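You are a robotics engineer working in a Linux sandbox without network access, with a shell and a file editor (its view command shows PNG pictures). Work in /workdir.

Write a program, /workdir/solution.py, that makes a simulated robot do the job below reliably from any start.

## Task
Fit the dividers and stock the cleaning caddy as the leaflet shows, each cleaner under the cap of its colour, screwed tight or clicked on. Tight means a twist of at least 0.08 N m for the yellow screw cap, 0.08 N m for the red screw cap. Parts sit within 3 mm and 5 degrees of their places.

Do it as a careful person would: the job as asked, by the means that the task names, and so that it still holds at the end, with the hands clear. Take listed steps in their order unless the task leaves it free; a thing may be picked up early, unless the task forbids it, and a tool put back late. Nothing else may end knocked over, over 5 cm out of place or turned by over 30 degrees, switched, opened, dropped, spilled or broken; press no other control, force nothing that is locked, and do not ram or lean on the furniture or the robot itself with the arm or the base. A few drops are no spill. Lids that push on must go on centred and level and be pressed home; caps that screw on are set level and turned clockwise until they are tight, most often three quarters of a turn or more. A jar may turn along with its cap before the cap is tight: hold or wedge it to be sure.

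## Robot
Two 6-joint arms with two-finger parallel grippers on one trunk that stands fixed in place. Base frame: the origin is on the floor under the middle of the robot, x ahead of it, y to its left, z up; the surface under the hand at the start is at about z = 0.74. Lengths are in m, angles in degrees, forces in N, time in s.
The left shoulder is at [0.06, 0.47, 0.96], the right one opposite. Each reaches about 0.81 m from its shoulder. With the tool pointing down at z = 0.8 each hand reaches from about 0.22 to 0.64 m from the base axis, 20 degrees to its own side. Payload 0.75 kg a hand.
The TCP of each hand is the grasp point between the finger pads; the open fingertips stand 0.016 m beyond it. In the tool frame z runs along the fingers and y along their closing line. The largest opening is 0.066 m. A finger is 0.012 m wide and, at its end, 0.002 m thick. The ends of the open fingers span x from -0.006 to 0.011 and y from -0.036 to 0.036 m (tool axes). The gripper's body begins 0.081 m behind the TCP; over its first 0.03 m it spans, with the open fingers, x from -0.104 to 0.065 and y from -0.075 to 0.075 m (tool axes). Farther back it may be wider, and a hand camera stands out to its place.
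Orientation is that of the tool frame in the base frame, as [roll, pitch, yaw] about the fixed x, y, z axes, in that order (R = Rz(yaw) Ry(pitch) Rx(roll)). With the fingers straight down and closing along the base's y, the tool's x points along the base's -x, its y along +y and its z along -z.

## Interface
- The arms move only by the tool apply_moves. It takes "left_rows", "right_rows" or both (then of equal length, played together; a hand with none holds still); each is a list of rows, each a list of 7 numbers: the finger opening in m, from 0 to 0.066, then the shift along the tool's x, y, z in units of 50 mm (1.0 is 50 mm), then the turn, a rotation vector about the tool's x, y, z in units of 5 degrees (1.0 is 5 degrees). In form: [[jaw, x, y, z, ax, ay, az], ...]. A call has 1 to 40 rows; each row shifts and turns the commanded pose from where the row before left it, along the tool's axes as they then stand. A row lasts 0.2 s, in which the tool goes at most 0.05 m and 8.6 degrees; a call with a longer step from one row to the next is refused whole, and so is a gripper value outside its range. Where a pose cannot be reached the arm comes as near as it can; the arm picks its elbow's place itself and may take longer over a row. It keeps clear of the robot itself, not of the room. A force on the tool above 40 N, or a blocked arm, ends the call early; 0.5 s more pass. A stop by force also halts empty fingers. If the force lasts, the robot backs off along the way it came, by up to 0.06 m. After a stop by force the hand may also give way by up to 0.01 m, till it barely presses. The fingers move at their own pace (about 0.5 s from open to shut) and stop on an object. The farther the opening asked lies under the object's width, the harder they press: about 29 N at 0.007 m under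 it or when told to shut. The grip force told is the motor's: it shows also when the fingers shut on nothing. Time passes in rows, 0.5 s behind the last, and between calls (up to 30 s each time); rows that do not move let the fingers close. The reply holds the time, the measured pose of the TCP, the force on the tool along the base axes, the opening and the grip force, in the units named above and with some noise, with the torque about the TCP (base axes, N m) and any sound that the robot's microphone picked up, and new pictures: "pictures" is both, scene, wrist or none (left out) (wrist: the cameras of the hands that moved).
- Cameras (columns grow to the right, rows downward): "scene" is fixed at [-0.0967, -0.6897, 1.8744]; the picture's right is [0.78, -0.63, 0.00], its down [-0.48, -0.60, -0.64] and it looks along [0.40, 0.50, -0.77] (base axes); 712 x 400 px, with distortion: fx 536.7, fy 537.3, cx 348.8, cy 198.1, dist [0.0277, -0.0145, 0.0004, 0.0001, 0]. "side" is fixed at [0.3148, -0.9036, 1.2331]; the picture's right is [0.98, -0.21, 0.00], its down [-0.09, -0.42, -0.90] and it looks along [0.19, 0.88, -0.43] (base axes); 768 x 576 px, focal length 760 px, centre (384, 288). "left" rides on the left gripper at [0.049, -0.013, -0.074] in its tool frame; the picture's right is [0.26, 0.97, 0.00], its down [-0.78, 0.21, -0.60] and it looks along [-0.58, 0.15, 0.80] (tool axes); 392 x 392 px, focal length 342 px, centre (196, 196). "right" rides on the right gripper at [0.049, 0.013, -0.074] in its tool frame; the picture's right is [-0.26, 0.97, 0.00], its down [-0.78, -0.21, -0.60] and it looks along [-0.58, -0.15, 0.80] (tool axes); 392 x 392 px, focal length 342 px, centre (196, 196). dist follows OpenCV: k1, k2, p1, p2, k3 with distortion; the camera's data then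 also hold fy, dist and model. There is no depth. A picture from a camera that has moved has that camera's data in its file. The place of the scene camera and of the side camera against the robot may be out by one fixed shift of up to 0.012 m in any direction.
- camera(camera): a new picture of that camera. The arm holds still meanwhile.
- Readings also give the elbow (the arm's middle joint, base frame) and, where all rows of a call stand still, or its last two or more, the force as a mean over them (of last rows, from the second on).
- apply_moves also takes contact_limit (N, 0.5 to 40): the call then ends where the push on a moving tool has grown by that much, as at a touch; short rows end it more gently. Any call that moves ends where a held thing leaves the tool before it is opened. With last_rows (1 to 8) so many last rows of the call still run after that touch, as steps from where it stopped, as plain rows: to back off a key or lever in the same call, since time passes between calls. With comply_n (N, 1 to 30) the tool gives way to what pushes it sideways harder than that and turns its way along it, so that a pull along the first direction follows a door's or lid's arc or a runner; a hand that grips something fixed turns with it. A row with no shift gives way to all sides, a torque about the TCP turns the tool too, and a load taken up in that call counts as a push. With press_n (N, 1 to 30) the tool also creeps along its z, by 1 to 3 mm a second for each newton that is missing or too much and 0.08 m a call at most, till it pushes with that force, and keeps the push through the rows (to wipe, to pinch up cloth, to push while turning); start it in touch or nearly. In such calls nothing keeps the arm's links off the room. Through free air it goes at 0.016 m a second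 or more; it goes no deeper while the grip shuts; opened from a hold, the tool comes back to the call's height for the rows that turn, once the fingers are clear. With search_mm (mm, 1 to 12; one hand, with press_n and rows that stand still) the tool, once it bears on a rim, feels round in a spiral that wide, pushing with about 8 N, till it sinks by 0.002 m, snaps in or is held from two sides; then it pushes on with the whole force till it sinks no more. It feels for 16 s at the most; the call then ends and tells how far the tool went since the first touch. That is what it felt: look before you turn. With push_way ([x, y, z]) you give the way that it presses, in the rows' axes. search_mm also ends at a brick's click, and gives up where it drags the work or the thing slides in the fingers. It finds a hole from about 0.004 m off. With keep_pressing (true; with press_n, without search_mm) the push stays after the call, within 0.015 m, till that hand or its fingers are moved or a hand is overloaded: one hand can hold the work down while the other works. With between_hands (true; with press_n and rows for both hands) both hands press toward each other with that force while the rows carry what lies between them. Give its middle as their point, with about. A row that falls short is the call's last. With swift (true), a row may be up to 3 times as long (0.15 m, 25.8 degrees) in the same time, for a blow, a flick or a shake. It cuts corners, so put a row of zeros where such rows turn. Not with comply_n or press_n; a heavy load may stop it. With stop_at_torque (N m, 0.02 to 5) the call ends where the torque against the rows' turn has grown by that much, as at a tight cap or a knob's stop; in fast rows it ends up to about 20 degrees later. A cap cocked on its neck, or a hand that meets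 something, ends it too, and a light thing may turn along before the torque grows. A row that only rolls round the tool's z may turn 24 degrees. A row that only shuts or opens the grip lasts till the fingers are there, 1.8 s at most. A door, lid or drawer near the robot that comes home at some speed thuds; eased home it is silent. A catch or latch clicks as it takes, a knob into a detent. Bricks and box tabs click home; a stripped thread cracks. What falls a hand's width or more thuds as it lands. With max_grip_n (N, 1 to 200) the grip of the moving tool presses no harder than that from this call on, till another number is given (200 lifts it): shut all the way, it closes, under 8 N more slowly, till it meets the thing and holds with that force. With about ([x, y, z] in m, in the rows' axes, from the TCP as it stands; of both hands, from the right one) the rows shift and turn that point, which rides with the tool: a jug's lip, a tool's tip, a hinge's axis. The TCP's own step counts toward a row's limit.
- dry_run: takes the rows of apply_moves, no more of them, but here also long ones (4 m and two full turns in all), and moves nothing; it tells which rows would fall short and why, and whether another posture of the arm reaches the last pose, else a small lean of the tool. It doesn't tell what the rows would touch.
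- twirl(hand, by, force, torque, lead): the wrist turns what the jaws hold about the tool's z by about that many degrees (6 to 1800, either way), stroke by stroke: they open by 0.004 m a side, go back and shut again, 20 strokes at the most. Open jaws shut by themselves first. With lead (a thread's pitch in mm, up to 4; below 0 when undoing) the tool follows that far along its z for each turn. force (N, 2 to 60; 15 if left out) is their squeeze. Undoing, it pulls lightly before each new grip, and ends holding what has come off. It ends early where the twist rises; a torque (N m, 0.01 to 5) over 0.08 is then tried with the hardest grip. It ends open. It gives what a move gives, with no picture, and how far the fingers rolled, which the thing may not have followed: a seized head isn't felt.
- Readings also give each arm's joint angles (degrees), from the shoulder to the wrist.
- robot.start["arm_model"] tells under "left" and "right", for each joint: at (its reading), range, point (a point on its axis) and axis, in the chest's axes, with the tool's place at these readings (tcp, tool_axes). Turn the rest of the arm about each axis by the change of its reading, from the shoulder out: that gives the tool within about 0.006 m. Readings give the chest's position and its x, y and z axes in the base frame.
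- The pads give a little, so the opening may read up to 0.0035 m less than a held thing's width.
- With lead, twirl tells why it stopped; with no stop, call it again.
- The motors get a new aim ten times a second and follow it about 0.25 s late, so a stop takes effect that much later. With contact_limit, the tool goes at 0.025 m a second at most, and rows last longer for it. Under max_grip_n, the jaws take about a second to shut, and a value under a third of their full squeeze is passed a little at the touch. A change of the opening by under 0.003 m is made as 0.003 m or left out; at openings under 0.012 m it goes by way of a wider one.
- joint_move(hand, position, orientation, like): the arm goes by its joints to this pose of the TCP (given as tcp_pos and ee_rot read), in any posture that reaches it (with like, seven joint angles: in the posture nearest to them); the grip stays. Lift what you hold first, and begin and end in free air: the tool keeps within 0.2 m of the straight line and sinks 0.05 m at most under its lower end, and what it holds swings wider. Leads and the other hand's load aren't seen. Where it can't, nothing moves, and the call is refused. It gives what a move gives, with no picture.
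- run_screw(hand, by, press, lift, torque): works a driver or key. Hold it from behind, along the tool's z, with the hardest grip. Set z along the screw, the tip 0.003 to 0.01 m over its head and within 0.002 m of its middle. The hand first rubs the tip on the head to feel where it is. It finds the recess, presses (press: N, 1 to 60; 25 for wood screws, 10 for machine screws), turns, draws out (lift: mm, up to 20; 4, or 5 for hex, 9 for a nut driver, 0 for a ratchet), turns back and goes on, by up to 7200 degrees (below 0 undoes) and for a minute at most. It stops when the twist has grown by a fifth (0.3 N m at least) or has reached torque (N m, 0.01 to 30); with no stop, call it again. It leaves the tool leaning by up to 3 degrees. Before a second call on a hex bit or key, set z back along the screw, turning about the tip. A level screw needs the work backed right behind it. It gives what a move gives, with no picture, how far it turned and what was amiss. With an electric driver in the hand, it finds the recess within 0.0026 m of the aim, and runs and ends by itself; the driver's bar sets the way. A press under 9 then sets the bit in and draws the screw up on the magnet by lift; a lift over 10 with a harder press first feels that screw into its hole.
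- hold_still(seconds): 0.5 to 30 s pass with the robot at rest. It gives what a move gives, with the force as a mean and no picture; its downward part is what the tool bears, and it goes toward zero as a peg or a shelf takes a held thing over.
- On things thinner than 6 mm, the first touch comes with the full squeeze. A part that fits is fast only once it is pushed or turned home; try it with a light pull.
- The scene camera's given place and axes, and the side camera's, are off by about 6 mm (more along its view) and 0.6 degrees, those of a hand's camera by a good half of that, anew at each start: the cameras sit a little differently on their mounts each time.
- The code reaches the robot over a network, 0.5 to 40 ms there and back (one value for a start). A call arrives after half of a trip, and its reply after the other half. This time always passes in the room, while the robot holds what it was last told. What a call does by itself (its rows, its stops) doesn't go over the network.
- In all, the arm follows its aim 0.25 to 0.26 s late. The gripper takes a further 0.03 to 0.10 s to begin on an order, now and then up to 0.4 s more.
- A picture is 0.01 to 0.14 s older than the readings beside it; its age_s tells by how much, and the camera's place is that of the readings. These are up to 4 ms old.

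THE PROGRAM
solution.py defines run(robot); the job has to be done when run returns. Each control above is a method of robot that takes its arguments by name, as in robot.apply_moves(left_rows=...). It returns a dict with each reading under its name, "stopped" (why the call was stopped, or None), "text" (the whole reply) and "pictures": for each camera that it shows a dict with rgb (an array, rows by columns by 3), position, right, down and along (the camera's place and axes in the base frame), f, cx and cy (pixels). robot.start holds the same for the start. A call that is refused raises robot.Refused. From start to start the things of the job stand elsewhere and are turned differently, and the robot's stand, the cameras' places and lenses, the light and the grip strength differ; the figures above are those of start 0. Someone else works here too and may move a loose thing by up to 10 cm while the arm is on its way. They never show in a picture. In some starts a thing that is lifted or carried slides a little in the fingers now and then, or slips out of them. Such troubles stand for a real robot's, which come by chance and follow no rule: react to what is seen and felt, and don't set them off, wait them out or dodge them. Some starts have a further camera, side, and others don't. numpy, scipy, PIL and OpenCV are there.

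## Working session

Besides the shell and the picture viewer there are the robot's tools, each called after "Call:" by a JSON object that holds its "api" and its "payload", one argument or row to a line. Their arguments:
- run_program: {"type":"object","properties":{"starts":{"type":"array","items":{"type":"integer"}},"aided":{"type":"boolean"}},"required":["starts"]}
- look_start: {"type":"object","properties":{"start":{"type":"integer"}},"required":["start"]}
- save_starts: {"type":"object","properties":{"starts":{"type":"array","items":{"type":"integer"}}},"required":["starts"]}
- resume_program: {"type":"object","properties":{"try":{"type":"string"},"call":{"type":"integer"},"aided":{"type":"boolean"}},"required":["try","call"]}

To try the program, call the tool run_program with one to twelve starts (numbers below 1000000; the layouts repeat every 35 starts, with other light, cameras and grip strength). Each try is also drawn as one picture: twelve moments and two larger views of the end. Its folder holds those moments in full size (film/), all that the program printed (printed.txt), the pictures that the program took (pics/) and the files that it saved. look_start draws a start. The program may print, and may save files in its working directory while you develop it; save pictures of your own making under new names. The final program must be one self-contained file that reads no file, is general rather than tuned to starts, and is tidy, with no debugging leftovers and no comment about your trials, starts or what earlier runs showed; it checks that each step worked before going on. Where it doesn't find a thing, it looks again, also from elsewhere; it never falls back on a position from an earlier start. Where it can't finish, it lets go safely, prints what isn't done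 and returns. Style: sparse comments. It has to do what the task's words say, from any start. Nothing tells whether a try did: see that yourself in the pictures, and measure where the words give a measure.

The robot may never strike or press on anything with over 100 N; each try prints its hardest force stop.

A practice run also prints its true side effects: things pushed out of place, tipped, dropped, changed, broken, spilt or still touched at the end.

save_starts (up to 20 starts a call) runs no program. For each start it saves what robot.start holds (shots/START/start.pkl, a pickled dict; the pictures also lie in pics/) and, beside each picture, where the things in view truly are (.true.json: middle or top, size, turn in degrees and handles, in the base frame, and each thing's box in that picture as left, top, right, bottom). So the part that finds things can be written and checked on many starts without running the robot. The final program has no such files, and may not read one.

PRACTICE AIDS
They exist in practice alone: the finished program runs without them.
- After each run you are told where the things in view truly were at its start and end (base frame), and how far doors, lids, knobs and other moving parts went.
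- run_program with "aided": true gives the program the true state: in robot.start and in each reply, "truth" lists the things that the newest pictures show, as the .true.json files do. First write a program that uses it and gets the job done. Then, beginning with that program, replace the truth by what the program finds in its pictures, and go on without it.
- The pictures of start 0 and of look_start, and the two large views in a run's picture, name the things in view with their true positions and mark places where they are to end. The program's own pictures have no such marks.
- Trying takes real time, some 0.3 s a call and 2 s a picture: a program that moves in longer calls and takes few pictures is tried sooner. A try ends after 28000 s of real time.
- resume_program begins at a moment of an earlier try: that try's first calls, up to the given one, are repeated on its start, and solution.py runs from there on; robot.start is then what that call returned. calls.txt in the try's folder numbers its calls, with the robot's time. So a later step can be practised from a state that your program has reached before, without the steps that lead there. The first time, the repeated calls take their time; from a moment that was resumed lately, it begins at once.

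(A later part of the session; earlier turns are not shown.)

```bash
cd /workdir; ls; wc -l src/*.py
```

```text
__pycache__
at.py
build.py
cal.py
calposes.pkl
cams.py
dev.py
devrun.py
dims.json
dry.py
ed.py
final_033.py
final_035.py
final_036.py
g.sh
judge.py
kin.py
lib.py
lint.py
models0.py
mont.py
ov.py
p1.py
pics
pv.py
quiet.txt
rec.py
runs
s.sh
shadow.py
shots
solution.py
src
src_020
src_026
src_027
src_028
src_029
src_030
src_031
src_032
src_033
src_034
src_035
src_036
start0
t1.py
t10.py
t11.py
t12.py
t13.py
t14.py
t15.py
t16.py
t17.py
t18.py
t19.py
t2.py
t20.py
t21.py
t22.py
t23.py
t24.py
t25.py
t26.py
t27.py
t28.py
t29.py
t3.py
t30.py
t31.py
t32.py
t33.py
t34.py
t35.py
t36.py
t37.py
t38.py
t39.py
t4.py
t40.py
t41.py
t42.py
t43.py
t44.py
t5.py
t50.py
t51.py
t52.py
t53.py
t6.py
t7.py
t8.py
t9.py
top.py
truth.py
v
views.py
x1.py
x2.py
x3.py
x4.py
x5.py
   124 src/a_geom.py
    82 src/b_things.py
   239 src/c_pic.py
   106 src/d_belief.py
   151 src/e_arm.py
   294 src/f_scene.py
   276 src/g_body.py
   117 src/h_search.py
   219 src/i_handle.py
   133 src/j_place.py
   193 src/jj_retrieve.py
   142 src/k_caps.py
   309 src/l_job.py
  2385 total
```

```bash
cd /workdir; cat src/l_job.py
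```

```text
BENCH = standing(0.3, 0.03, TABLE, -np.pi / 2)
ATTEMPTS = 6


class Job(Capping):
    """The leaflet's steps, each checked and tried again if need be."""

    tray_place = None

    def hand_for(self, thing):
        return self.left if thing in self.caps + self.dividers else self.right

    def at_bench(self, slack):
        off = gap(self.caddy.where(), BENCH)
        return self.caddy.parent is None and norm(off[:2]) < 0.012 * slack and abs(off[5]) < 6 * DEG * slack

    def fetch_caddy(self, caddy):
        """Bring the caddy to where both hands reach it upright, its label to the front."""
        arm, eye = self.right, self.left
        for _ in range(4):
            if self.at_bench(1):
                return
            if arm.held is None:
                turn = wrap(heading(BENCH) - heading(caddy.where()))
                places = [(200 * f, standing(*BENCH[:3, 3] + (0.05 * f, -0.1 * f, 0), heading(BENCH) - f * turn))
                          for f in (0, 0.3, 0.6, 1)]
                grip, caddy.seat = self.choose(arm, caddy, places, 0.03, 0.03)
                self.travel(eye, self.home(eye))
                self.pick(arm, caddy, grip, 0.03)
            place, routes = caddy.seat, []
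            for x, y, lift in product((0.34, 0.38, 0.3), (-0.04, -0.09, 0.02), (0.03, 0.05)):
                vias = [standing(x, y, TABLE + lift, heading(T)) for T in (caddy.where(), place)]
                path = self.route(arm, [self.holding(arm, T) for T in vias + [raised(place, lift)]], STEADY)
                if path:
                    routes.append((min(0.01, *(self.clearance(arm, arm.reached(q)) for q in path)), path))
            if not routes:
                raise Trouble("the caddy has no way to go")
            print('   caddy room',max(r[0] for r in routes))  # dbg
            self.follow({arm: max(routes, key=lambda route: route[0])[1]})
            if eye.held is None:
                self.post(arm, caddy, caddy.centre(), [self.holding(arm, place), arm.where()])
            self.look(eye, [caddy])
            self.move(arm, self.holding(arm, raised(place, 0.008)), pace=SLOW)
            self.look(eye, [caddy])
            self.move(arm, self.holding(arm, place), pace=0.005, free=False)
            self.let_go(arm, None)
            self.stand(caddy, TABLE, spread(3, 0.2, 0.1, 2))
            self.watch(caddy)
        raise Trouble("the caddy is not at the work place")

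    def slide_tray(self, shift):
        """Slide the tray of dividers and caps, with the fingers astride its nearest divider."""
        arm, handle, load = self.left, self.dividers[2], self.loose(self.dividers + self.caps)
        grip, _ = self.choose(arm, handle, [], 0.03, 0.03)
        tool = frame(shift + 0.006 * shift / norm(shift)) @ self.reach_for(arm, handle, grip)
        arm.jaw = 0.012
        self.move(arm, self.leaned(arm, tool, tool[:3, 3]), pace=0.005, free=False)
        self.rack.pose = frame(shift) @ self.rack.pose
        for thing in load:
            thing.doubted = True
            if thing in self.dividers:
                thing.put(frame(shift) @ thing.pose, spread(6, 1, 2, 4))
        self.jaws(arm, 0.026)
        self.back_off(arm, 0.05)
        for thing in load:
            if thing.doubted:
                self.seek(arm, thing)

    def bring_in_reach(self, divider):
        """Draw the tray nearer if a slanted grip would jam a divider in its clips; slide it back for the last."""
        arm, last = self.left, self.dividers[2]
        upright = [grip.tool for grip in self.grips(arm, divider) if abs(grip.tool[2, 1]) < 10 * DEG]
        for _ in range(3):
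            T, beyond = divider.where(), 0
            away = T[:3, 1] * (1, 1, 0) * np.sign((T[:3, 3] - arm.shoulder) @ T[:3, 1])
            while beyond < 0.1 and all(arm.joints(frame(-beyond * away) @ T @ G, 3 * DEG) is None for G in upright):
                beyond += 0.003
            drawn = (self.tray_place - last.centre()) @ away
            if divider is not last and beyond > 0.01:
                self.slide_tray(-(0.7 * beyond + 0.008) * away)
            elif divider is last and drawn > 0.035:
                self.slide_tray((drawn - 0.02) * away)
            else:
                return

    def lead_in(self, divider):
        """Dip one end into its guide, clear of the wall, and slide it up to the wall so that the other end clears."""
        end, seat = np.sign(inv(divider.pose)[0, 3]) or 1, self.caddy.where() @ divider.seat
        poses = [frame((end * along, 0, height), about(1, end * dip / divider.half[0]))
                 for height, along, dip in MM * np.array([(72, -3.5, 6), (58, -3.5, 6), (58, 2, 6), (47, 2.5, 3)])]
        return [self.holding(self.left, seat @ pose) for pose in poses]

    def fit_divider(self, divider):
        arm = self.left
        if divider.origin is None:
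            self.bring_in_reach(divider)
        if not self.seated(divider):
            self.take(arm, divider, 0.04, 0.086)
            self.bring(arm, 0.086)
            self.line_up(arm, 0.072, 1.8 * MM)
            for height, way in ((0.042, self.lead_in(divider)), (0.022, ()), (0.004, ())):
                self.move(arm, *way, self.over(arm, height), pace=0.004, free=False)
                self.caddy.loosen(spread(2 if way else 1, 0, 0, 0.7))
                divider.slide(0.25)
                self.watch(divider)
                print('   off',self.off(divider,divider.seat)/U)  # dbg
                off = self.off(divider, divider.seat)
                if off[2] > height + 0.01 or norm(off[3:5]) > 3.5 * DEG:
                    raise Trouble(f"the {divider.name} does not go down")
            self.let_go(arm, self.caddy)
            divider.put(divider.seat, spread(1, 2.5, 1.2, 0.7), self.caddy)
            self.watch(divider)
            print('   END off',self.off(divider,divider.seat)/U)  # dbg
            if not self.seated(divider):
                raise Trouble(f"the {divider.name} is not down in its place")
        divider.put(divider.seat, spread(0.4, 0.3, 0.4, 0.2), self.caddy)
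        divider.fast = True

    def seated(self, divider):
        """Its ends are hidden by the walls, which also hold them: what counts is its height and its face."""
        if divider.seat is None or divider.parent in self.arms:
            return False
        off = gap(np.eye(4), inv(self.caddy.where() @ divider.seat) @ divider.where())
        return abs(off[0]) < 0.012 and abs(off[1]) < 4.5 * MM and off[2] < 4 * MM and norm(off[3:]) < 5 * DEG

    def off_cell(self, cleaner):
        return self.off(cleaner, self.seats(cleaner)[0][1])

    def in_cell(self, cleaner):
        off = self.off_cell(cleaner)
        return cleaner.parent not in self.arms and norm(off[:2]) < 0.015 and off[2] < 0.01

    def centred(self, cleaner, within):
        off = self.off_cell(cleaner)
        print('   END off',cleaner.name,off/U)  # dbg
        return self.in_cell(cleaner) and norm(off[:2]) < within and abs(off[5]) < within / MM * 1.5 * DEG

    def stock(self, cleaner):
        arm = self.right
        if not self.in_cell(cleaner):
            self.take(arm, cleaner, 0.03, 0.075)
            self.bring(arm, 0.075)
            cleaner.slide(0.4)
            self.watch(cleaner)
            self.bring(arm, 0.075)
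            self.line_up(arm, 0.073, 3 * MM)
            for height, pace in ((0.04, 0.005), (0.007, SLOW)):
                self.move(arm, self.over(arm, height), pace=pace, free=False)
                self.caddy.loosen(spread(1, 0, 0, 0.5))
                print('   in',self.off(cleaner,cleaner.seat)/U)  # dbg
                if self.off(cleaner, cleaner.seat)[2] > height + 0.01:
                    raise Trouble(f"the {cleaner.name} does not go down")
            self.set_down(arm)
        self.centred(cleaner, MM)  # dbg
        if not self.in_cell(cleaner):
            raise Trouble(f"the {cleaner.name} is not in its cell")
        cleaner.hand_to(self.caddy)

    def centre(self, cleaner):
        """Lift a closed cleaner a little by its cap, and stand it square in the middle of its cell."""
        tries, lead = 0, np.zeros(3)
        while not self.centred(cleaner, (1.6 + 0.12 * tries) * MM):
            if tries == 4:
                raise Trouble(f"the {cleaner.name} is not in the middle of its cell")
            if tries:  # aim off by a part of the last miss
                miss = self.off_cell(cleaner)[:3] @ self.caddy.where()[:3, :3] * (1, 1, 0)
                lead -= np.clip(0.4 * miss, -1.5 * MM, 1.5 * MM)
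            self.take(self.left, cleaner, 0.007, 0.007)
            cleaner.seat = frame(lead) @ cleaner.seat
            self.bring(self.left, 0.007)
            self.set_down(self.left)
            tries += 1

    def inspect(self, caddy):
        """Measure the stocked caddy from four sides, and put right what the fingers have nudged."""
        closed = [cleaner for cleaner, cap in zip(self.cleaners, self.caps) if cap.fast]
        for k in range(4):
            self.stand(caddy, TABLE, spread(3, 0.2, 0.02, 2))
            for cleaner in closed:
                self.stand(cleaner, CADDY_FLOOR, spread(2, 0.3, 0.02, 2))
                self.fasten(self.cap_on(cleaner))
            found = set()
            for arm, turn in product(self.arms, (35, -35)):
                target = carry(caddy.where(), (0.03 * arm.side, 0, 0.08))
                self.travel(arm, self.vantage(arm, target, self.bearing(arm, target) + turn * DEG, -10 * DEG, 0.27))
                found |= {thing for thing, share in self.look(arm, [caddy, *self.caps]).items() if share > GOOD_FIT}
            for thing in [caddy, *closed]:
                if not found & {thing, self.cap_on(thing)}:
                    raise Trouble(f"the {thing.name} is not seen where it should be")
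            astray = [cleaner for cleaner in closed if not self.centred(cleaner, (1.75 + 0.15 * k) * MM)]
            if not astray:
                return
            for cleaner in astray:
                self.centre(cleaner)
        raise Trouble("not every cleaner stays in the middle of its cell")

    def after_slip(self, arm):
        """An open cleaner may still hang by its neck; any other load is taken to stand below the fingers."""
        thing = arm.held
        if thing in self.cleaners and not self.cap_on(thing) and arm.width > 5 * MM:
            slid = thing.height - 0.007 - carry(inv(thing.pose), TIP)[2]
            thing.pose, arm.gripped = thing.pose @ frame(-slid * UP), arm.width
            thing.slide(1)
            if thing.where()[2, 3] > TABLE + TRAY + 0.012:
                return
        print(f"the {thing.name} slipped out")
        arm.held = None
        thing.hand_to(None)
        self.stand(thing, TABLE if thing is self.caddy else TABLE + TRAY, spread(10, 2, 0.2, 10))

    def come_clear(self):
        """Let go of what has slipped or was missed, and raise both hands."""
        for arm in self.arms:
            if arm.slipped():
                self.after_slip(arm)
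        for arm in self.arms:
            if arm.held is None:
                self.jaws(arm, arm.width + 0.011)
            self.back_off(arm, 0.03 if arm.where()[2, 3] > 0.88 else 0.06)
            if arm.held is None:
                self.jaws(arm, OPEN)

    def recover(self, thing, afresh):
        """Find the thing and its host again; afresh, a held thing is first put back for a new grip."""
        self.come_clear()
        for arm in self.arms if afresh else ():
            if arm.held:
                self.put_back(arm)
            self.belief.fade(arm.slots[:12], 1, ARM_ERRORS / 3)
        for lost in dict.fromkeys([self.caddy, self.host(thing), thing]):
            if not any(lost.rides_on(arm) for arm in self.arms) and not (lost.parent and self.cap_on(lost)):
                self.seek(self.hand_for(lost), lost)
        if thing is not self.caddy and not self.at_bench(4) and not any(map(self.in_cell, self.cleaners)):
            if self.right.held in self.cleaners:
                self.put_back(self.right)
            self.fetch_caddy(self.caddy)

    def attempt(self, step, thing):
        self.sides, self.failed = [], []
        for k in range(ATTEMPTS):
            try:
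                if k:
                    self.recover(thing, afresh=k % 3 == 0)
                step(thing)
                return True
            except (Trouble, np.linalg.LinAlgError) as trouble:
                print(f"trouble: {trouble}")
                tr(self,thing.name.split()[0])  # dbg
        return False

    def prepare(self, _):
        self.survey()
        for thing in self.things:
            if thing.pose is None:
                self.seek(self.hand_for(thing), thing)
        self.find_label()
        self.tray_place = self.dividers[2].centre()

    def steps(self):
        """What to do, with what, how it is called, and whether the later steps depend on it."""
        yield self.prepare, self.caddy, "find the things", True
        yield self.fetch_caddy, self.caddy, "bring the caddy to the work place", True
        for divider in self.dividers:
            yield self.fit_divider, divider, f"fit the {divider.name}", True
        for cleaner in self.cleaners:
            yield self.stock, cleaner, f"stock the {cleaner.name}", True
        for cleaner, cap in zip(self.cleaners, self.caps):
            yield self.screw_on if cap.kind == "screw cap" else self.click_on, cap, f"close the {cleaner.name}", False
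            if cap.fast:
                yield self.centre, cleaner, f"centre the {cleaner.name}", False
        yield self.inspect, self.caddy, "check the stocked caddy", False

    def empty_hands(self):
        self.come_clear()
        for arm in self.arms:
            try:
                if arm.held:
                    self.put_back(arm)
            except Trouble:
                down = [arm.jaw, *(arm.where()[:3, :3].T @ -UP * 0.1).tolist(), 0, 0, 0]
                self.call("apply_moves", **{arm.name + "_rows": [down] * 40}, contact_limit=15)
                arm.aim = arm.read
                self.release(arm, None)
                self.back_off(arm, 0.08)

    def work(self):
        """Go through the steps and take the hands away; returns what is left undone."""
        undone, stuck = [], False
        for step, thing, name, needed in self.steps():
            if stuck:
                undone.append(name)
            elif not self.attempt(step, thing):
                undone.append(name)
                try:
                    self.empty_hands()
                    stuck = needed
                except Trouble:
                    stuck = True
        for arm in self.arms:
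            try:
                self.travel(arm, self.home(arm))
            except Trouble:
                undone.append(f"take the {arm.name} hand away")
        return undone


def run(robot):
    undone = Job(robot).work()
    print("not done: " + "; ".join(undone) if undone else "the caddy is stocked")
```

```bash
cd /workdir; cat src/a_geom.py src/b_things.py
```

```text
from collections import namedtuple
from functools import lru_cache
from itertools import product

import cv2
import numpy as np
from scipy.linalg import block_diag
from scipy.spatial import ConvexHull
from scipy.spatial.transform import Rotation

MM = 0.001
DEG = np.pi / 180
UP = np.array([0.0, 0.0, 1.0])
TABLE = 0.74


def rot(v):
    return cv2.Rodrigues(np.asarray(v, float))[0]


def rotvec(R):
    return Rotation.from_matrix(R).as_rotvec()


def frame(p=(0, 0, 0), R=None):
    T = np.eye(4)
    T[:3, 3] = p
    if R is not None:
        T[:3, :3] = R
    return T


def standing(x, y, z, yaw=0.0):
    return frame((x, y, z), rot(UP * yaw))


def inv(T):
    return frame(-T[:3, :3].T @ T[:3, 3], T[:3, :3].T)


def carry(T, X):
    return np.asarray(X) @ T[:3, :3].T + T[:3, 3]


def nudge(T, d):
    """Shift a pose by d[:3] and turn it about its own origin by d[3:], both in the outer frame."""
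    return frame(T[:3, 3] + d[:3], rot(d[3:]) @ T[:3, :3])


def gap(A, B):
    return np.r_[B[:3, 3] - A[:3, 3], rotvec(B[:3, :3] @ A[:3, :3].T)]


def heading(T):
    return np.arctan2(T[1, 0] - T[0, 1], T[0, 0] + T[1, 1])


def tilt(T):
    return np.arccos(np.clip(abs(T[2, 2]), 0, 1))


def wrap(a, period=2 * np.pi):
    return (a + period / 2) % period - period / 2


def norm(v):
    return float(np.linalg.norm(v))


def ramp(x, lo, hi):
    return np.clip((x - lo) / (hi - lo), 0, 1)


def spread(side, height, lean, yaw):
    """Standard deviations of a pose, from mm and degrees."""
    return np.array([side * MM, side * MM, height * MM, lean * DEG, lean * DEG, yaw * DEG])


def skew(v):
    return np.array([[0, -v[2], v[1]], [v[2], 0, -v[0]], [-v[1], v[0], 0]])


class Solid:
    """A convex piece of a thing: its corners in mm, its paint, and whether its outline is measured."""

    def __init__(self, corners, paint, traced=True):
        self.verts = np.asarray(corners, float) * MM
        self.paint, self.traced = paint, traced
        planes = ConvexHull(self.verts).equations
        self.planes = planes[np.unique(planes.round(6), axis=0, return_index=True)[1]]
        self.centre = (self.verts.min(0) + self.verts.max(0)) / 2
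        self.radius = np.linalg.norm(self.verts - self.centre, axis=1).max()

    def distance(self, points):
        return (points @ self.planes[:, :3].T + self.planes[:, 3]).max(1).min()

    def hit(self, origin, rays):
        t = np.full(len(rays), np.inf)
        to = self.centre - origin
        near = np.flatnonzero(to @ to - (rays @ to) ** 2 < self.radius ** 2)
        if len(near):
            slope = rays[near] @ self.planes[:, :3].T
            slope[slope == 0] = 1e-12
            cross = -(self.planes[:, :3] @ origin + self.planes[:, 3]) / slope
            enter = np.where(slope < 0, cross, -np.inf).max(1)
            leave = np.where(slope > 0, cross, np.inf).min(1)
            ok = (enter < leave) & (enter > 0)
            t[near[ok]] = enter[ok]
        return t


def block(xs, ys, zs):
    return [(x, y, z) for x in xs for y in ys for z in zs]


def lathe(*rings):
    a = np.arange(40) * np.pi / 20
    return np.vstack([np.c_[r * np.cos(a), r * np.sin(a), np.full(40, z)] for r, z in rings])


def rounded(half, radius, z):
    a = np.concatenate([(k + np.linspace(0, 1, 4)) * np.pi / 2 for k in range(4)])
    side = np.repeat([(1, 1), (-1, 1), (-1, -1), (1, -1)], 4, axis=0)
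    return np.c_[side * (np.asarray(half) - radius) + radius * np.c_[np.cos(a), np.sin(a)], np.full(16, z)]
def caddy_shape():
    solids = [Solid(block((-102.6, 102.6), (-67.5, 67.5), (0, 4)), "white", traced=False),
              Solid(block((-44.4, 44.4), (-69.8, -69.5), (15.5, 48.4)), "teal")]
    for s in (1, -1):
        solids += [Solid(block((-105, 105), (s * 66.8, s * 69.5), (0, 62.3)), "white"),
                   Solid(block((s * 102.3, s * 105), (-69.5, 69.5), (0, 62.3)), "white"),
                   Solid(block((s * 105, s * 117.2), (-39.7, 39.7), (58.5, 62)), "white"),
                   Solid(block((s * 96.5, s * 102.6), (-4.5, 4.5), (4, 57)), "white", traced=False)]
        for xs in ((-39, -30), (30, 39)):
            solids.append(Solid(block(xs, (s * 61, s * 67.5), (4, 57)), "white", traced=False))
    return solids


def long_shape():
    teeth = ((-100.8, -36.8), (-32.2, 32.2), (36.8, 100.8))
    return [Solid(block((-100.8, 100.8), (-1.5, 1.5), (0, 27.5)), "teal")] + [
        Solid(block(xs, (-1.5, 1.5), (26, 55.9)), "teal") for xs in teeth]


def short_shape():
    return [Solid(block((-65.4, 65.4), (-1.5, 1.5), (28.3, 55.9)), "teal")] + [
        Solid(block((s * 2.3, s * 65.4), (-1.5, 1.5), (0, 30)), "teal") for s in (1, -1)]


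def rack_shape(clips):
    return [Solid(solid.verts / MM + (0, y, 0), "teal") for divider, y in clips.items() for solid in divider.solids]


def tray_shape():
    """The rim and the clips of the tray that holds the dividers and the caps, about its middle pair of clips."""
    return ([Solid(block((s * 117, s * 125), (-68, 230), (0, 13)), "none") for s in (1, -1)]
            + [Solid(block((-125, 125), ys, (0, 13)), "none") for ys in ((-68, -60), (222, 230))]
            + [Solid(block((s * 34, s * 46), (y - 6, y + 6), (0, 12)), "none") for s in (1, -1) for y in CLIPS])


def bottle_shape(colour):
    body = [rounded(24.6, 2.2, 0), rounded(26.6, 4.2, 2), rounded(26.6, 4.2, 83.8), rounded(23, 1, 87.4)]
    return [Solid(np.vstack(body), colour), Solid(lathe((25, 87.4), (11.7, 101)), colour),
            Solid(lathe((11.7, 101), (11.7, 110.6)), colour), Solid(lathe((10.7, 110.6), (10.7, 110.8)), "metal")]


def can_shape(colour):
    return [Solid(lathe((24.7, 0), (24.7, 101.4), (23.7, 102.4)), colour),
            Solid(lathe((21.2, 102.4), (10.9, 115.4)), "metal"), Solid(lathe((5.2, 115.4), (5.2, 125)), "metal")]


def shaker_shape(colour):
    return [Solid(lathe((26.7, 0), (26.7, 84.1), (25.7, 85.1)), colour),
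            Solid(lathe((23.3, 85.1), (23.3, 94), (22.3, 95)), "metal")]


def cap_shape(colour, radius, height):
    return [Solid(lathe((radius, 0), (radius, height - 0.6), (radius - 0.6, height)), colour)]


@lru_cache(maxsize=None)
def finger_shapes(jaw, traced):
    y = jaw / MM / 2
    tips = [Solid(block((-1.35, 8.28), (s * y, s * (y + 2.63)), (14.9,))
                  + block((-22.7, 20.5), (s * (y + 5.8), s * (y + 28.1)), (-45,)), "dark", traced) for s in (1, -1)]
    return tips + [Solid(block((-25, 25), (s * (y + 5), s * (y + 36)), (-45, -66)), "dark", False) for s in (1, -1)]


GRIPPER = [Solid(block(*spans), "dark", False) for spans in (
    ((-25, 25), (-75, 75), (-115, -78)), ((25, 68), (-25, 25), (-102, -80)),
    ((-115, -25), (-22, 22), (-160, -100)), ((-30, 30), (-35, 35), (-230, -115)))]
ROBOT_STAND = Solid(block((-300, 190), (-700, 700), (600, 823)), "none", False)
KEEP_OUT = Solid(block((-300, 190), (-700, 700), (600, 845)), "none", False)

# the leaflet's plan, seen from the label: colour, kind, column and row, in the order of its steps
STOCK = (("yellow", "bottle", -1, 1), ("blue", "can", 0, 1), ("orange", "can", 1, 1),
         ("green", "shaker", -1, -1), ("purple", "shaker", 0, -1), ("red", "bottle", 1, -1))
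CELL = (69 * MM, 34 * MM)
CADDY_FLOOR = 4 * MM
CADDY_RIM = 62 * MM
TRAY = 4 * MM
CLIPS = (-40, 0, 40)
CLEANER_SHAPES = {"bottle": bottle_shape, "can": can_shape, "shaker": shaker_shape}
CAP_SIZES = {"bottle": (17.5, 19.0), "can": (24.9, 31.8), "shaker": (27.4, 14.9)}
# how high a cap's foot stands on its cleaner when it is laid on, and when it is fast
CAP_RESTS = {"bottle": 104 * MM, "can": 101 * MM, "shaker": 87.3 * MM}
CAP_SEATS = {"bottle": 98.3 * MM, "can": 100 * MM, "shaker": 86.3 * MM}
```

```bash
cd /workdir; cat src/e_arm.py src/g_body.py
```

```text
UPPER, FORE, HAND, CROOK = 0.3, 0.3, 0.1997, 0.06
LOWEST = np.array([-170, -60, 27, -150, 14, -168]) * DEG
HIGHEST = np.array([170, 66, 150, 150, 120, 168]) * DEG
FRICTION = np.array([0.15, 0.9, 0.6, 0.2, 0.3, 0.15]) * DEG
LEVERS = np.array([0.55, 0.55, 0.4, 0.25, 0.25, 0.25])
STIFFNESS = np.array([43, 265, 227, 10.4, 37, 10.4])
ARM_ERRORS = np.r_[np.array([1.5, 1.5, 1.5, 3, 3, 3]) * DEG, spread(4, 4, 0.5, 0.5)]
WOBBLE = spread(1.35, 1.35, 0.27, 0.27)
MOUNT_ERRORS = spread(3, 3, 0.4, 0.4)


def about(axis, angle):
    return rot(np.eye(3)[axis] * angle)


def pointing(yaw, lean=0.0, roll=0.0):
    """Tool axes, fingers down: lean swings them toward yaw, about their closing line; roll swings them leftward."""
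    return about(2, yaw) @ about(0, roll) @ about(1, -lean) @ np.diag([-1.0, 1, -1])


class Arm:
    """One arm: its kinematics, the errors of its readings, and the aim that its motors hold."""

    def __init__(self, belief, name, start):
        self.belief, self.name, self.side = belief, name, 1 if name == "right" else -1
        self.shoulder = np.round(np.add(start["chest position"], start["arm_model"][name]["point"][1]), 3)
        self.errors, self.sag = np.zeros(18), np.zeros(6)
        self.slots = belief.enrol(self, np.r_[ARM_ERRORS, WOBBLE])
        self.read, self.held, self.gripped = self.reading(start), None, 0.0
        self.sense(start)
        self.aim, self.jaw = self.read, self.width
        self.mount = inv(self.read) @ camera_pose(start["pictures"][name])
        self.gains = np.ones(3, np.float32)
        self.camera = Node(belief, name + " camera", pose=self.mount, parent=self, sigmas=MOUNT_ERRORS)
        self.fingers = Node(belief, name + " fingers", pose=np.eye(4), parent=self)

    def reading(self, reply):
        turn = Rotation.from_euler("xyz", reply[self.name + "_ee_rot"], degrees=True)
        return frame(reply[self.name + "_tcp_pos"], turn.as_matrix())

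    def sense(self, reply):
        self.q = np.radians(reply[self.name + "_joint angles"])[[0, 1, 3, 4, 5, 6]]
        self.width, self.force = reply[self.name + "_grip_width"], np.array(reply[self.name + "_contact_force"])
        self.stands_at(self.reading(reply))

    def stands_at(self, read):
        keep = self.likeness(read)
        self.errors[12:] *= keep
        self.belief.fade(self.slots[12:], keep, WOBBLE * np.sqrt(1 - keep ** 2) * (1.4 if self.held else 1))
        self.belief.fade(self.slots[:6], 1, np.full(6, 0.03 * DEG) * np.sqrt(1 - keep ** 2))
        q = self.solve(read)
        self.read, self.q = read, self.q if q is None else q

    def slipped(self):
        return self.held is not None and self.width < max(self.gripped - 4.5 * MM, 0.8 * MM)

    def took(self, pic):
        self.stands_at(pic.given @ inv(self.mount))

    def likeness(self, T):
        d = gap(self.read, T)
        return np.exp(-(norm(d[:3]) + 0.2 * norm(d[3:])) / 0.25)

    def chain(self, q):
        """The tool's pose, and a point and the axis of each joint."""
        s = self.side
        waist = about(2, s * q[0])
        upper = waist @ about(1, q[1])
        fore = upper @ about(1, q[2] - np.pi / 2)
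        rolled = fore @ about(0, s * q[3])
        hand = rolled @ about(1, q[4]) @ about(0, s * q[5])
        elbow = self.shoulder + upper @ (CROOK, 0, UPPER)
        wrist = elbow + FORE * fore[:, 0]
        points = np.array([self.shoulder, self.shoulder, elbow, wrist, wrist, wrist])
        axes = np.array([s * UP, waist[:, 1], waist[:, 1], s * fore[:, 0], rolled[:, 1], s * hand[:, 0]])
        return frame(wrist + HAND * hand[:, 0], hand @ about(1, np.pi / 2)), points, axes

    def solve(self, T):
        w = T[:3, 3] - HAND * T[:3, 2] - self.shoulder
        d, upper, crook = norm(w), np.hypot(CROOK, UPPER), np.arctan2(CROOK, UPPER)
        if not 0.1 < d < upper + FORE:
            return None
        waist = np.arctan2(w[1], w[0])
        shoulder = np.arccos(w[2] / d) - np.arccos((upper ** 2 + d * d - FORE ** 2) / (2 * upper * d)) - crook
        elbow = np.pi - np.arccos((upper ** 2 + FORE ** 2 - d * d) / (2 * upper * FORE)) + crook
        M = (about(2, waist) @ about(1, shoulder + elbow - np.pi / 2)).T @ T[:3, :3] @ about(1, -np.pi / 2)
        return np.array([self.side * waist, shoulder, elbow, self.side * np.arctan2(M[1, 0], -M[2, 0]),
                         np.arccos(np.clip(M[0, 0], -1, 1)), self.side * np.arctan2(M[0, 1], M[0, 2])])

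    def stand(self):
        return nudge(frame(self.shoulder), self.errors[6:12]) @ frame(-self.shoulder)

    def reached(self, q):
        return nudge(self.stand() @ self.chain(q + self.errors[:6])[0], self.errors[12:])

    def where(self):
        return self.reached(self.q)

    def joints(self, T, margin=0.0):
        """The joint readings at which the tool truly is at T, or None if that is out of range."""
        q = self.solve(inv(self.stand()) @ nudge(T, -self.errors[12:] * self.likeness(T)))
        if q is None:
            return None
        q = q - self.errors[:6]
        return q if (q > LOWEST + margin).all() and (q < HIGHEST - margin / 2).all() else None

    def jacobian(self):
        T, points, axes = self.chain(self.q + self.errors[:6])
        J = np.zeros((6, len(self.belief.P)))
        J[:, self.slots] = np.hstack([np.vstack([np.cross(points, axes).T, axes.T]),
                                      lever(np.eye(3), self.shoulder), lever(np.eye(3), T[:3, 3])])
        return J

    def correct(self, change):
        self.errors += change

    def rest(self, q):
        """The middle of the band, about their aim, in which friction lets the joints come to rest."""
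        out = np.hypot(*(self.chain(q)[1][3] - self.shoulder)[:2])
        return np.array([0, 1.15 * out, -0.27, 0, 0.17, 0]) * DEG + self.sag

    def rows(self, path):
        """Rows that lead the joints along a path; the aim runs ahead of them by their friction."""
        rows, last, self.way = [], self.q, np.zeros(6)
        for q in path:
            self.way = np.clip(self.way + (q - last) / (0.1 * DEG), -1, 1)
            aim = self.chain(np.maximum(q - self.rest(q) + self.way * FRICTION, LOWEST - 3 * DEG))[0]
            step = inv(self.aim) @ aim
            shift, turn = step[:3, 3], rotvec(step[:3, :3])
            # the shoulder lags if it has to lift a stretched arm fast
            lifting = (last[1] - q[1]) / np.interp(last[1], (0, 45 * DEG), (4.5 * DEG, 2.3 * DEG))
            parts = int(max(norm(shift) / 0.048, norm(turn) / (8.3 * DEG), lifting)) + 1
            for k in range(parts):
                rows.append([self.jaw, *(rot(-turn * k / parts) @ shift / parts / 0.05), *(turn / parts / (5 * DEG))])
            self.aim, last = aim, q
        return rows

    def give(self, q, point, force):
        """How far each joint's aim has to lead for a point of the tool to push with this force."""
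        T, points, axes = self.chain(q)
        return np.cross(axes, carry(T, point) - points) @ force / STIFFNESS

    def learn(self, before):
        """Follow the band's middle from where the joints came to rest after a free move."""
        aimed = self.solve(self.aim)
        if aimed is not None:
            off = wrap(self.q - aimed) - self.rest(self.q)
            moved = (self.q - before) * np.sign(self.way) > 0.15 * DEG
            beyond = off - np.clip(off, -FRICTION - 0.1 * DEG, FRICTION + 0.1 * DEG)
            change = np.where(moved, 0.3 * (off + np.sign(self.way) * FRICTION - beyond), 0) + beyond
            self.sag = np.clip(self.sag + change, -FRICTION - 0.4 * DEG, FRICTION + 0.4 * DEG)
FAST, STEADY, SLOW = 0.04, 0.025, 0.008
OPEN = 0.066


class Trouble(Exception):
    pass


def raised(T, dz):
    return frame(T[:3, 3] + UP * dz, T[:3, :3])


@lru_cache(maxsize=None)
def skin(solid, pitch=0.009):
    """Points spread over a solid's surface."""
    corners, points = solid.verts, []
    for a, b, c in corners[ConvexHull(corners).simplices]:
        n = int(max(norm(a - b), norm(b - c), norm(c - a)) / pitch) + 1
        points += [a + (b - a) * i / n + (c - a) * j / n for i in range(n + 1) for j in range(n + 1 - i)]
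    points = np.vstack([corners, points])
    return points[np.unique(np.rint(points / pitch * 1.5), axis=0, return_index=True)[1]]


@lru_cache(maxsize=None)
def hand_skin(jaw):
    return np.vstack([skin(s) for s in finger_shapes(jaw, False)] + [skin(s, 0.02) for s in GRIPPER])


class Body(Scene):
    """Moving and looking."""

    def __init__(self, robot):
        super().__init__(robot.start)
        self.robot, self.heard = robot, ""

    def call(self, control, **arguments):
        try:
            reply = getattr(self.robot, control)(**arguments)
        except self.robot.Refused as refusal:
            raise Trouble(f"{control} was refused: {refusal}")
        self.heard += str(reply.get("heard", ""))
        for arm in self.arms:
            arm.sense(reply)
        return reply

    def snap(self, arm):
        return self.robot.camera(camera=arm.name)["pictures"][arm.name]

    def shoot(self, arm):
        pic = Picture(self.snap(arm), arm.gains)
        arm.took(pic)
        return pic

    def look(self, arm, focus):
        return self.observe(arm, self.shoot(arm), self.known(), focus)

    def bones(self, arm, T):
        """Balls that cover the forearm, the hand and its load: their centres and radii."""
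        q, y = arm.joints(T, -4 * DEG), max(arm.jaw, arm.width) / MM / 2
        points = arm.chain(arm.q if q is None else q)[1]
        balls = np.array([(3, y, 0, 19), (3, -y, 0, 19), (0, y + 17, -40, 28), (0, -y - 17, -40, 28),
                          (0, 45, -90, 42), (0, -45, -90, 42), (42, 0, -90, 30),
                          (-45, 0, -130, 40), (-90, 0, -125, 38), (0, 0, -150, 45)]) * MM
        balls = np.vstack([balls, np.insert(self.load_skin(arm, 0.03), 3, 0.008, axis=1)])
        fore = np.c_[np.linspace(points[2], points[3], 6), np.full(6, 0.05)]
        return np.vstack([np.c_[carry(T, balls[:, :3]), balls[:, 3]], fore])

    def other(self, arm):
        return self.left if arm is self.right else self.right

    def apart(self, arm, T, balls=None):
        other = self.other(arm)
        a, b = self.bones(arm, T), self.bones(other, other.where()) if balls is None else balls
        return (np.linalg.norm(a[:, None, :3] - b[:, :3], axis=2) - a[:, 3:] - b[:, 3]).min()

    def room(self, points, skip):
        """How near the points come to any thing."""
        least = min(0.04, KEEP_OUT.distance(points))
        for thing in self.known() + ([] if self.rack.pose is None else [self.tray]):
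            if thing in skip:
                continue
            near = carry(inv(thing.where()), points)
            near = near[np.linalg.norm(near - thing.middle, axis=1) < thing.radius + least]
            for solid in thing.solids if len(near) else ():
                least = min(least, solid.distance(near))
        return least

    def load_of(self, arm):
        return [thing for thing in self.known() if thing.rides_on(arm)]

    def load_skin(self, arm, pitch):
        poses = {thing: inv(arm.where()) @ thing.where() for thing in self.load_of(arm)}
        points = [carry(T, skin(solid, pitch)) for thing, T in poses.items() for solid in thing.solids]
        return np.vstack([np.zeros((0, 3))] + points)

    def clearance(self, arm, T):
        """Room around the hand and its load in free travel; trays are allowed for by height alone."""
        hand = hand_skin(round(arm.width if arm.held else arm.jaw, 3))
        points = carry(T, np.vstack([hand, self.load_skin(arm, 0.015)]))
        return min(self.room(points, self.load_of(arm)), points[:, 2].min() - TABLE - 0.015)

    @staticmethod
    def route(arm, goals, pace, start=None):
        """A joint path through the goals, along straight lines where the joints allow; None if out of range."""
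        q = arm.q if start is None else start
        path, T = [], arm.reached(q)
        for goal in goals:
            end = arm.joints(goal, -3 * DEG)
            if end is None:
                return None
            rough = arm.side * (end[0] - q[0] - end[5] + q[5])
            change = goal[:3, :3] @ T[:3, :3].T
            turn = rough + wrap(heading(change) - rough)
            rest, shift = rotvec(about(2, -turn) @ change), goal[:3, 3] - T[:3, 3]
            n = int(max(norm(shift), np.hypot(turn, norm(rest)) / 3.5) / pace) + 1
            line = [arm.joints(frame(T[:3, 3] + f * shift, about(2, f * turn) @ rot(f * rest) @ T[:3, :3]), -5 * DEG)
                    for f in np.arange(1, n + 1) / n]
            if any(step is None for step in line) or np.abs(np.diff([q] + line, axis=0)).max() > 25 * DEG:
                line = list(np.linspace(q, end, int(norm((end - q) * LEVERS) / pace) + 2)[1:])
            path, T, q = path + line, goal, end
        return path

    def follow(self, paths, free=True):
        """Lead the arms along their joint paths."""
        before = {arm: arm.q for arm in paths}
        rows = {arm: arm.rows(path) for arm, path in paths.items()}
        count = max(map(len, rows.values()))
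        rows = {arm: np.array(own + [[arm.jaw] + [0] * 6] * (count - len(own))) for arm, own in rows.items()}
        for first in range(0, count, 40):
            part = {arm.name + "_rows": own[first:first + 40].tolist() for arm, own in rows.items()}
            reply = self.call("apply_moves", **part)
            stopped = reply["stopped"] or ("out of reach" if "out of reach" in reply["text"] else None)
            if stopped:
                for arm in paths:
                    arm.aim = arm.read
                raise Trouble(f"stopped on the way: {stopped}")
        for arm in self.arms:
            if arm.slipped():
                raise Trouble(f"the {arm.held.name} has slipped")
        for arm in paths if free else ():
            arm.learn(before[arm])

    def move(self, arm, *goals, pace=STEADY, free=True):
        path = self.route(arm, goals, pace)
        if path is None:
            raise Trouble(f"the {arm.name} hand does not reach that far")
        self.follow({arm: path}, free)

    def settle(self, arm, goal, point=(0, 0, 0), within=MM, tries=4):
        """Come down anew until this point of the tool is at its place; the joints stop a little at random."""
        for k in range(tries):
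            miss = carry(goal, point) - carry(arm.where(), point)
            if norm(miss[:2]) < within * (1 + k / 8) and abs(miss[2]) < 3.5 * MM:
                return
            self.move(arm, self.drawn_in(arm, raised(goal, 0.007)), goal, pace=0.005)

    @staticmethod
    def drawn_in(arm, T):
        """The pose itself if it is in reach, else the nearest such pose toward the shoulder."""
        inward = (arm.shoulder - T[:3, 3]) * (1, 1, 0)
        for step in np.arange(0, 0.16, 0.01):
            near = frame(T[:3, 3] + step * inward / norm(inward), T[:3, :3])
            if arm.joints(near) is not None:
                return near
        return T

    def leaned(self, arm, T, pivot):
        """The pose itself if it is in reach, else the pose tipped about the pivot until it is."""
        axis = about(2, self.bearing(arm, pivot))[:, 1]
        for angle in np.arange(0, 12) * DEG:
            near = frame(pivot, rot(-angle * axis)) @ frame(-pivot) @ T
            if arm.joints(near, -DEG) is not None:
                return near
        return T

    def way_to(self, arm, goal, start=None):
        """A joint path to the goal over everything in between."""
        here, best = arm.reached(arm.q if start is None else start), None
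        pace, margin = (STEADY, 0.028) if arm.held else (FAST, 0.018)  # a load may have slid down in the fingers
        at_ends = min(margin, self.clearance(arm, here) - MM, self.clearance(arm, goal) - MM)

        def wanted(T):
            return margin if min(norm((T - end)[:2, 3]) for end in (here, goal)) > 0.03 else at_ends

        for rise in (None, 0, 0.02, 0.04, 0.07, 0.1, 0.14):
            level = max(here[2, 3], goal[2, 3]) + (rise or 0)
            vias = [self.drawn_in(arm, raised(T, level - T[2, 3])) for T in (here, goal) if level > T[2, 3] + MM]
            path = self.route(arm, ([] if rise is None else vias) + [goal], pace, start)
            if path:
                spare = min(self.clearance(arm, T) - wanted(T) for T in map(arm.reached, path))
                if spare >= 0:
                    return path
                if best is None or spare > best[0] + 2 * MM:
                    best = spare, path
        if best is None:
            raise Trouble(f"the {arm.name} hand has no way to go")
        return best[1]

    def way_past(self, arm, goal):
        """A way to the goal past the other arm, if need be round by the arm's own side; None if there is none."""
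        path = self.way_to(arm, goal)
        if self.brushes(arm, path):
            path = self.way_to(arm, self.home(arm))
            path = path + self.way_to(arm, goal, path[-1])
        return None if self.brushes(arm, path) else path

    def travel(self, arm, goal):
        """Go to the goal, at half speed near the other arm; that one goes home if it is in the way."""
        path, other, eased = self.way_past(arm, goal), self.other(arm), [arm.q]
        if path is None:
            self.follow({other: self.way_to(other, self.home(other))})
        for q in path or self.way_to(arm, goal):
            eased += [(eased[-1] + q) / 2, q] if self.apart(arm, arm.reached(q)) < 0.05 else [q]
        self.follow({arm: eased[1:]})

    def brushes(self, arm, path):
        return min(self.apart(arm, arm.reached(q)) for q in path) < min(0.029, self.apart(arm, arm.where()) - MM)

    def back_off(self, arm, height):
        """Rise after a push or a stop."""
        goal = self.drawn_in(arm, raised(arm.where(), height))
        if arm.joints(goal, -3 * DEG) is None:
            goal = arm.reached(np.clip(arm.q - (0, height / LEVERS[1], 0, 0, 0, 0), LOWEST, HIGHEST))
        self.move(arm, goal, pace=0.015, free=False)
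        self.take_aim(arm)

    def take_aim(self, arm):
        """Give the motors a known aim, where the arm stands."""
        arm.aim = arm.chain(arm.q - arm.rest(arm.q))[0]
        self.call("joint_move", hand=arm.name, position=arm.aim[:3, 3].tolist(),
                  orientation=Rotation.from_matrix(arm.aim[:3, :3]).as_euler("xyz", degrees=True).tolist(),
                  like=np.degrees(np.insert(arm.q, 2, 0)).tolist())

    def jaws(self, arm, opening, **options):
        arm.jaw = float(np.clip(opening, 0, OPEN))
        return self.call("apply_moves", **{arm.name + "_rows": [[arm.jaw, 0, 0, 0, 0, 0, 0]]}, **options)

    @staticmethod
    def vantages(arm, target, yaw, lean, distance, swing):
        """Poses in reach whose camera has the target in the middle, each with its distance from the wish."""
        options = [(abs(turn) + abs(tip) + 90 * abs(scale - 1), turn, tip, scale) for turn, tip, scale in product(
            range(-swing, swing + 1, 15), range(-30, 41, 10), (1, 0.85, 1.15, 1.3, 1.5, 0.7))]
        for cost, turn, tip, scale in sorted(options, key=lambda option: option[0]):
            R = pointing(yaw + turn * DEG, lean + tip * DEG)
            T = frame(target - R @ carry(arm.camera.pose, UP * distance * scale), R)
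            if T[2, 3] > TABLE + 0.08 and arm.joints(T, 6 * DEG) is not None:
                yield cost, T

    def first_clear(self, arm, options, works=(), passes=()):
        """The first pose that has room, clear of where the other hand works and passes, and a way past the former."""
        works, passes = ([self.bones(self.other(arm), T) for T in poses] for poses in (works, passes))
        cut_off = []
        for _, T in options:
            homeward = (self.home(arm) - T)[:3, 3]
            way = [(frame(f * homeward) @ T, balls, 0.032 - 0.03 * f) for f in (0, 0.2, 0.4) for balls in works]
            way += [(T, balls, 0.032) for balls in passes]
            if all(self.apart(arm, P, balls) > least for P, balls, least in way) and self.clearance(arm, T) > 0.03:
                if not works or self.way_past(arm, T):
                    return T
                cut_off.append(T)
                if len(cut_off) == 8:
                    break
        if not cut_off:
            raise Trouble(f"the {arm.name} camera has no place to look from")
        return cut_off[0]

    def vantage(self, arm, target, yaw, lean, distance):
        return self.first_clear(arm, self.vantages(arm, target, yaw, lean, distance, 60))

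    @staticmethod
    def bearing(arm, point):
        return np.arctan2(*(point - arm.shoulder)[1::-1])

    @staticmethod
    def home(arm):
        return frame((0.3, -0.33 * arm.side, 1.0), pointing(arm.side * 25 * DEG))
```

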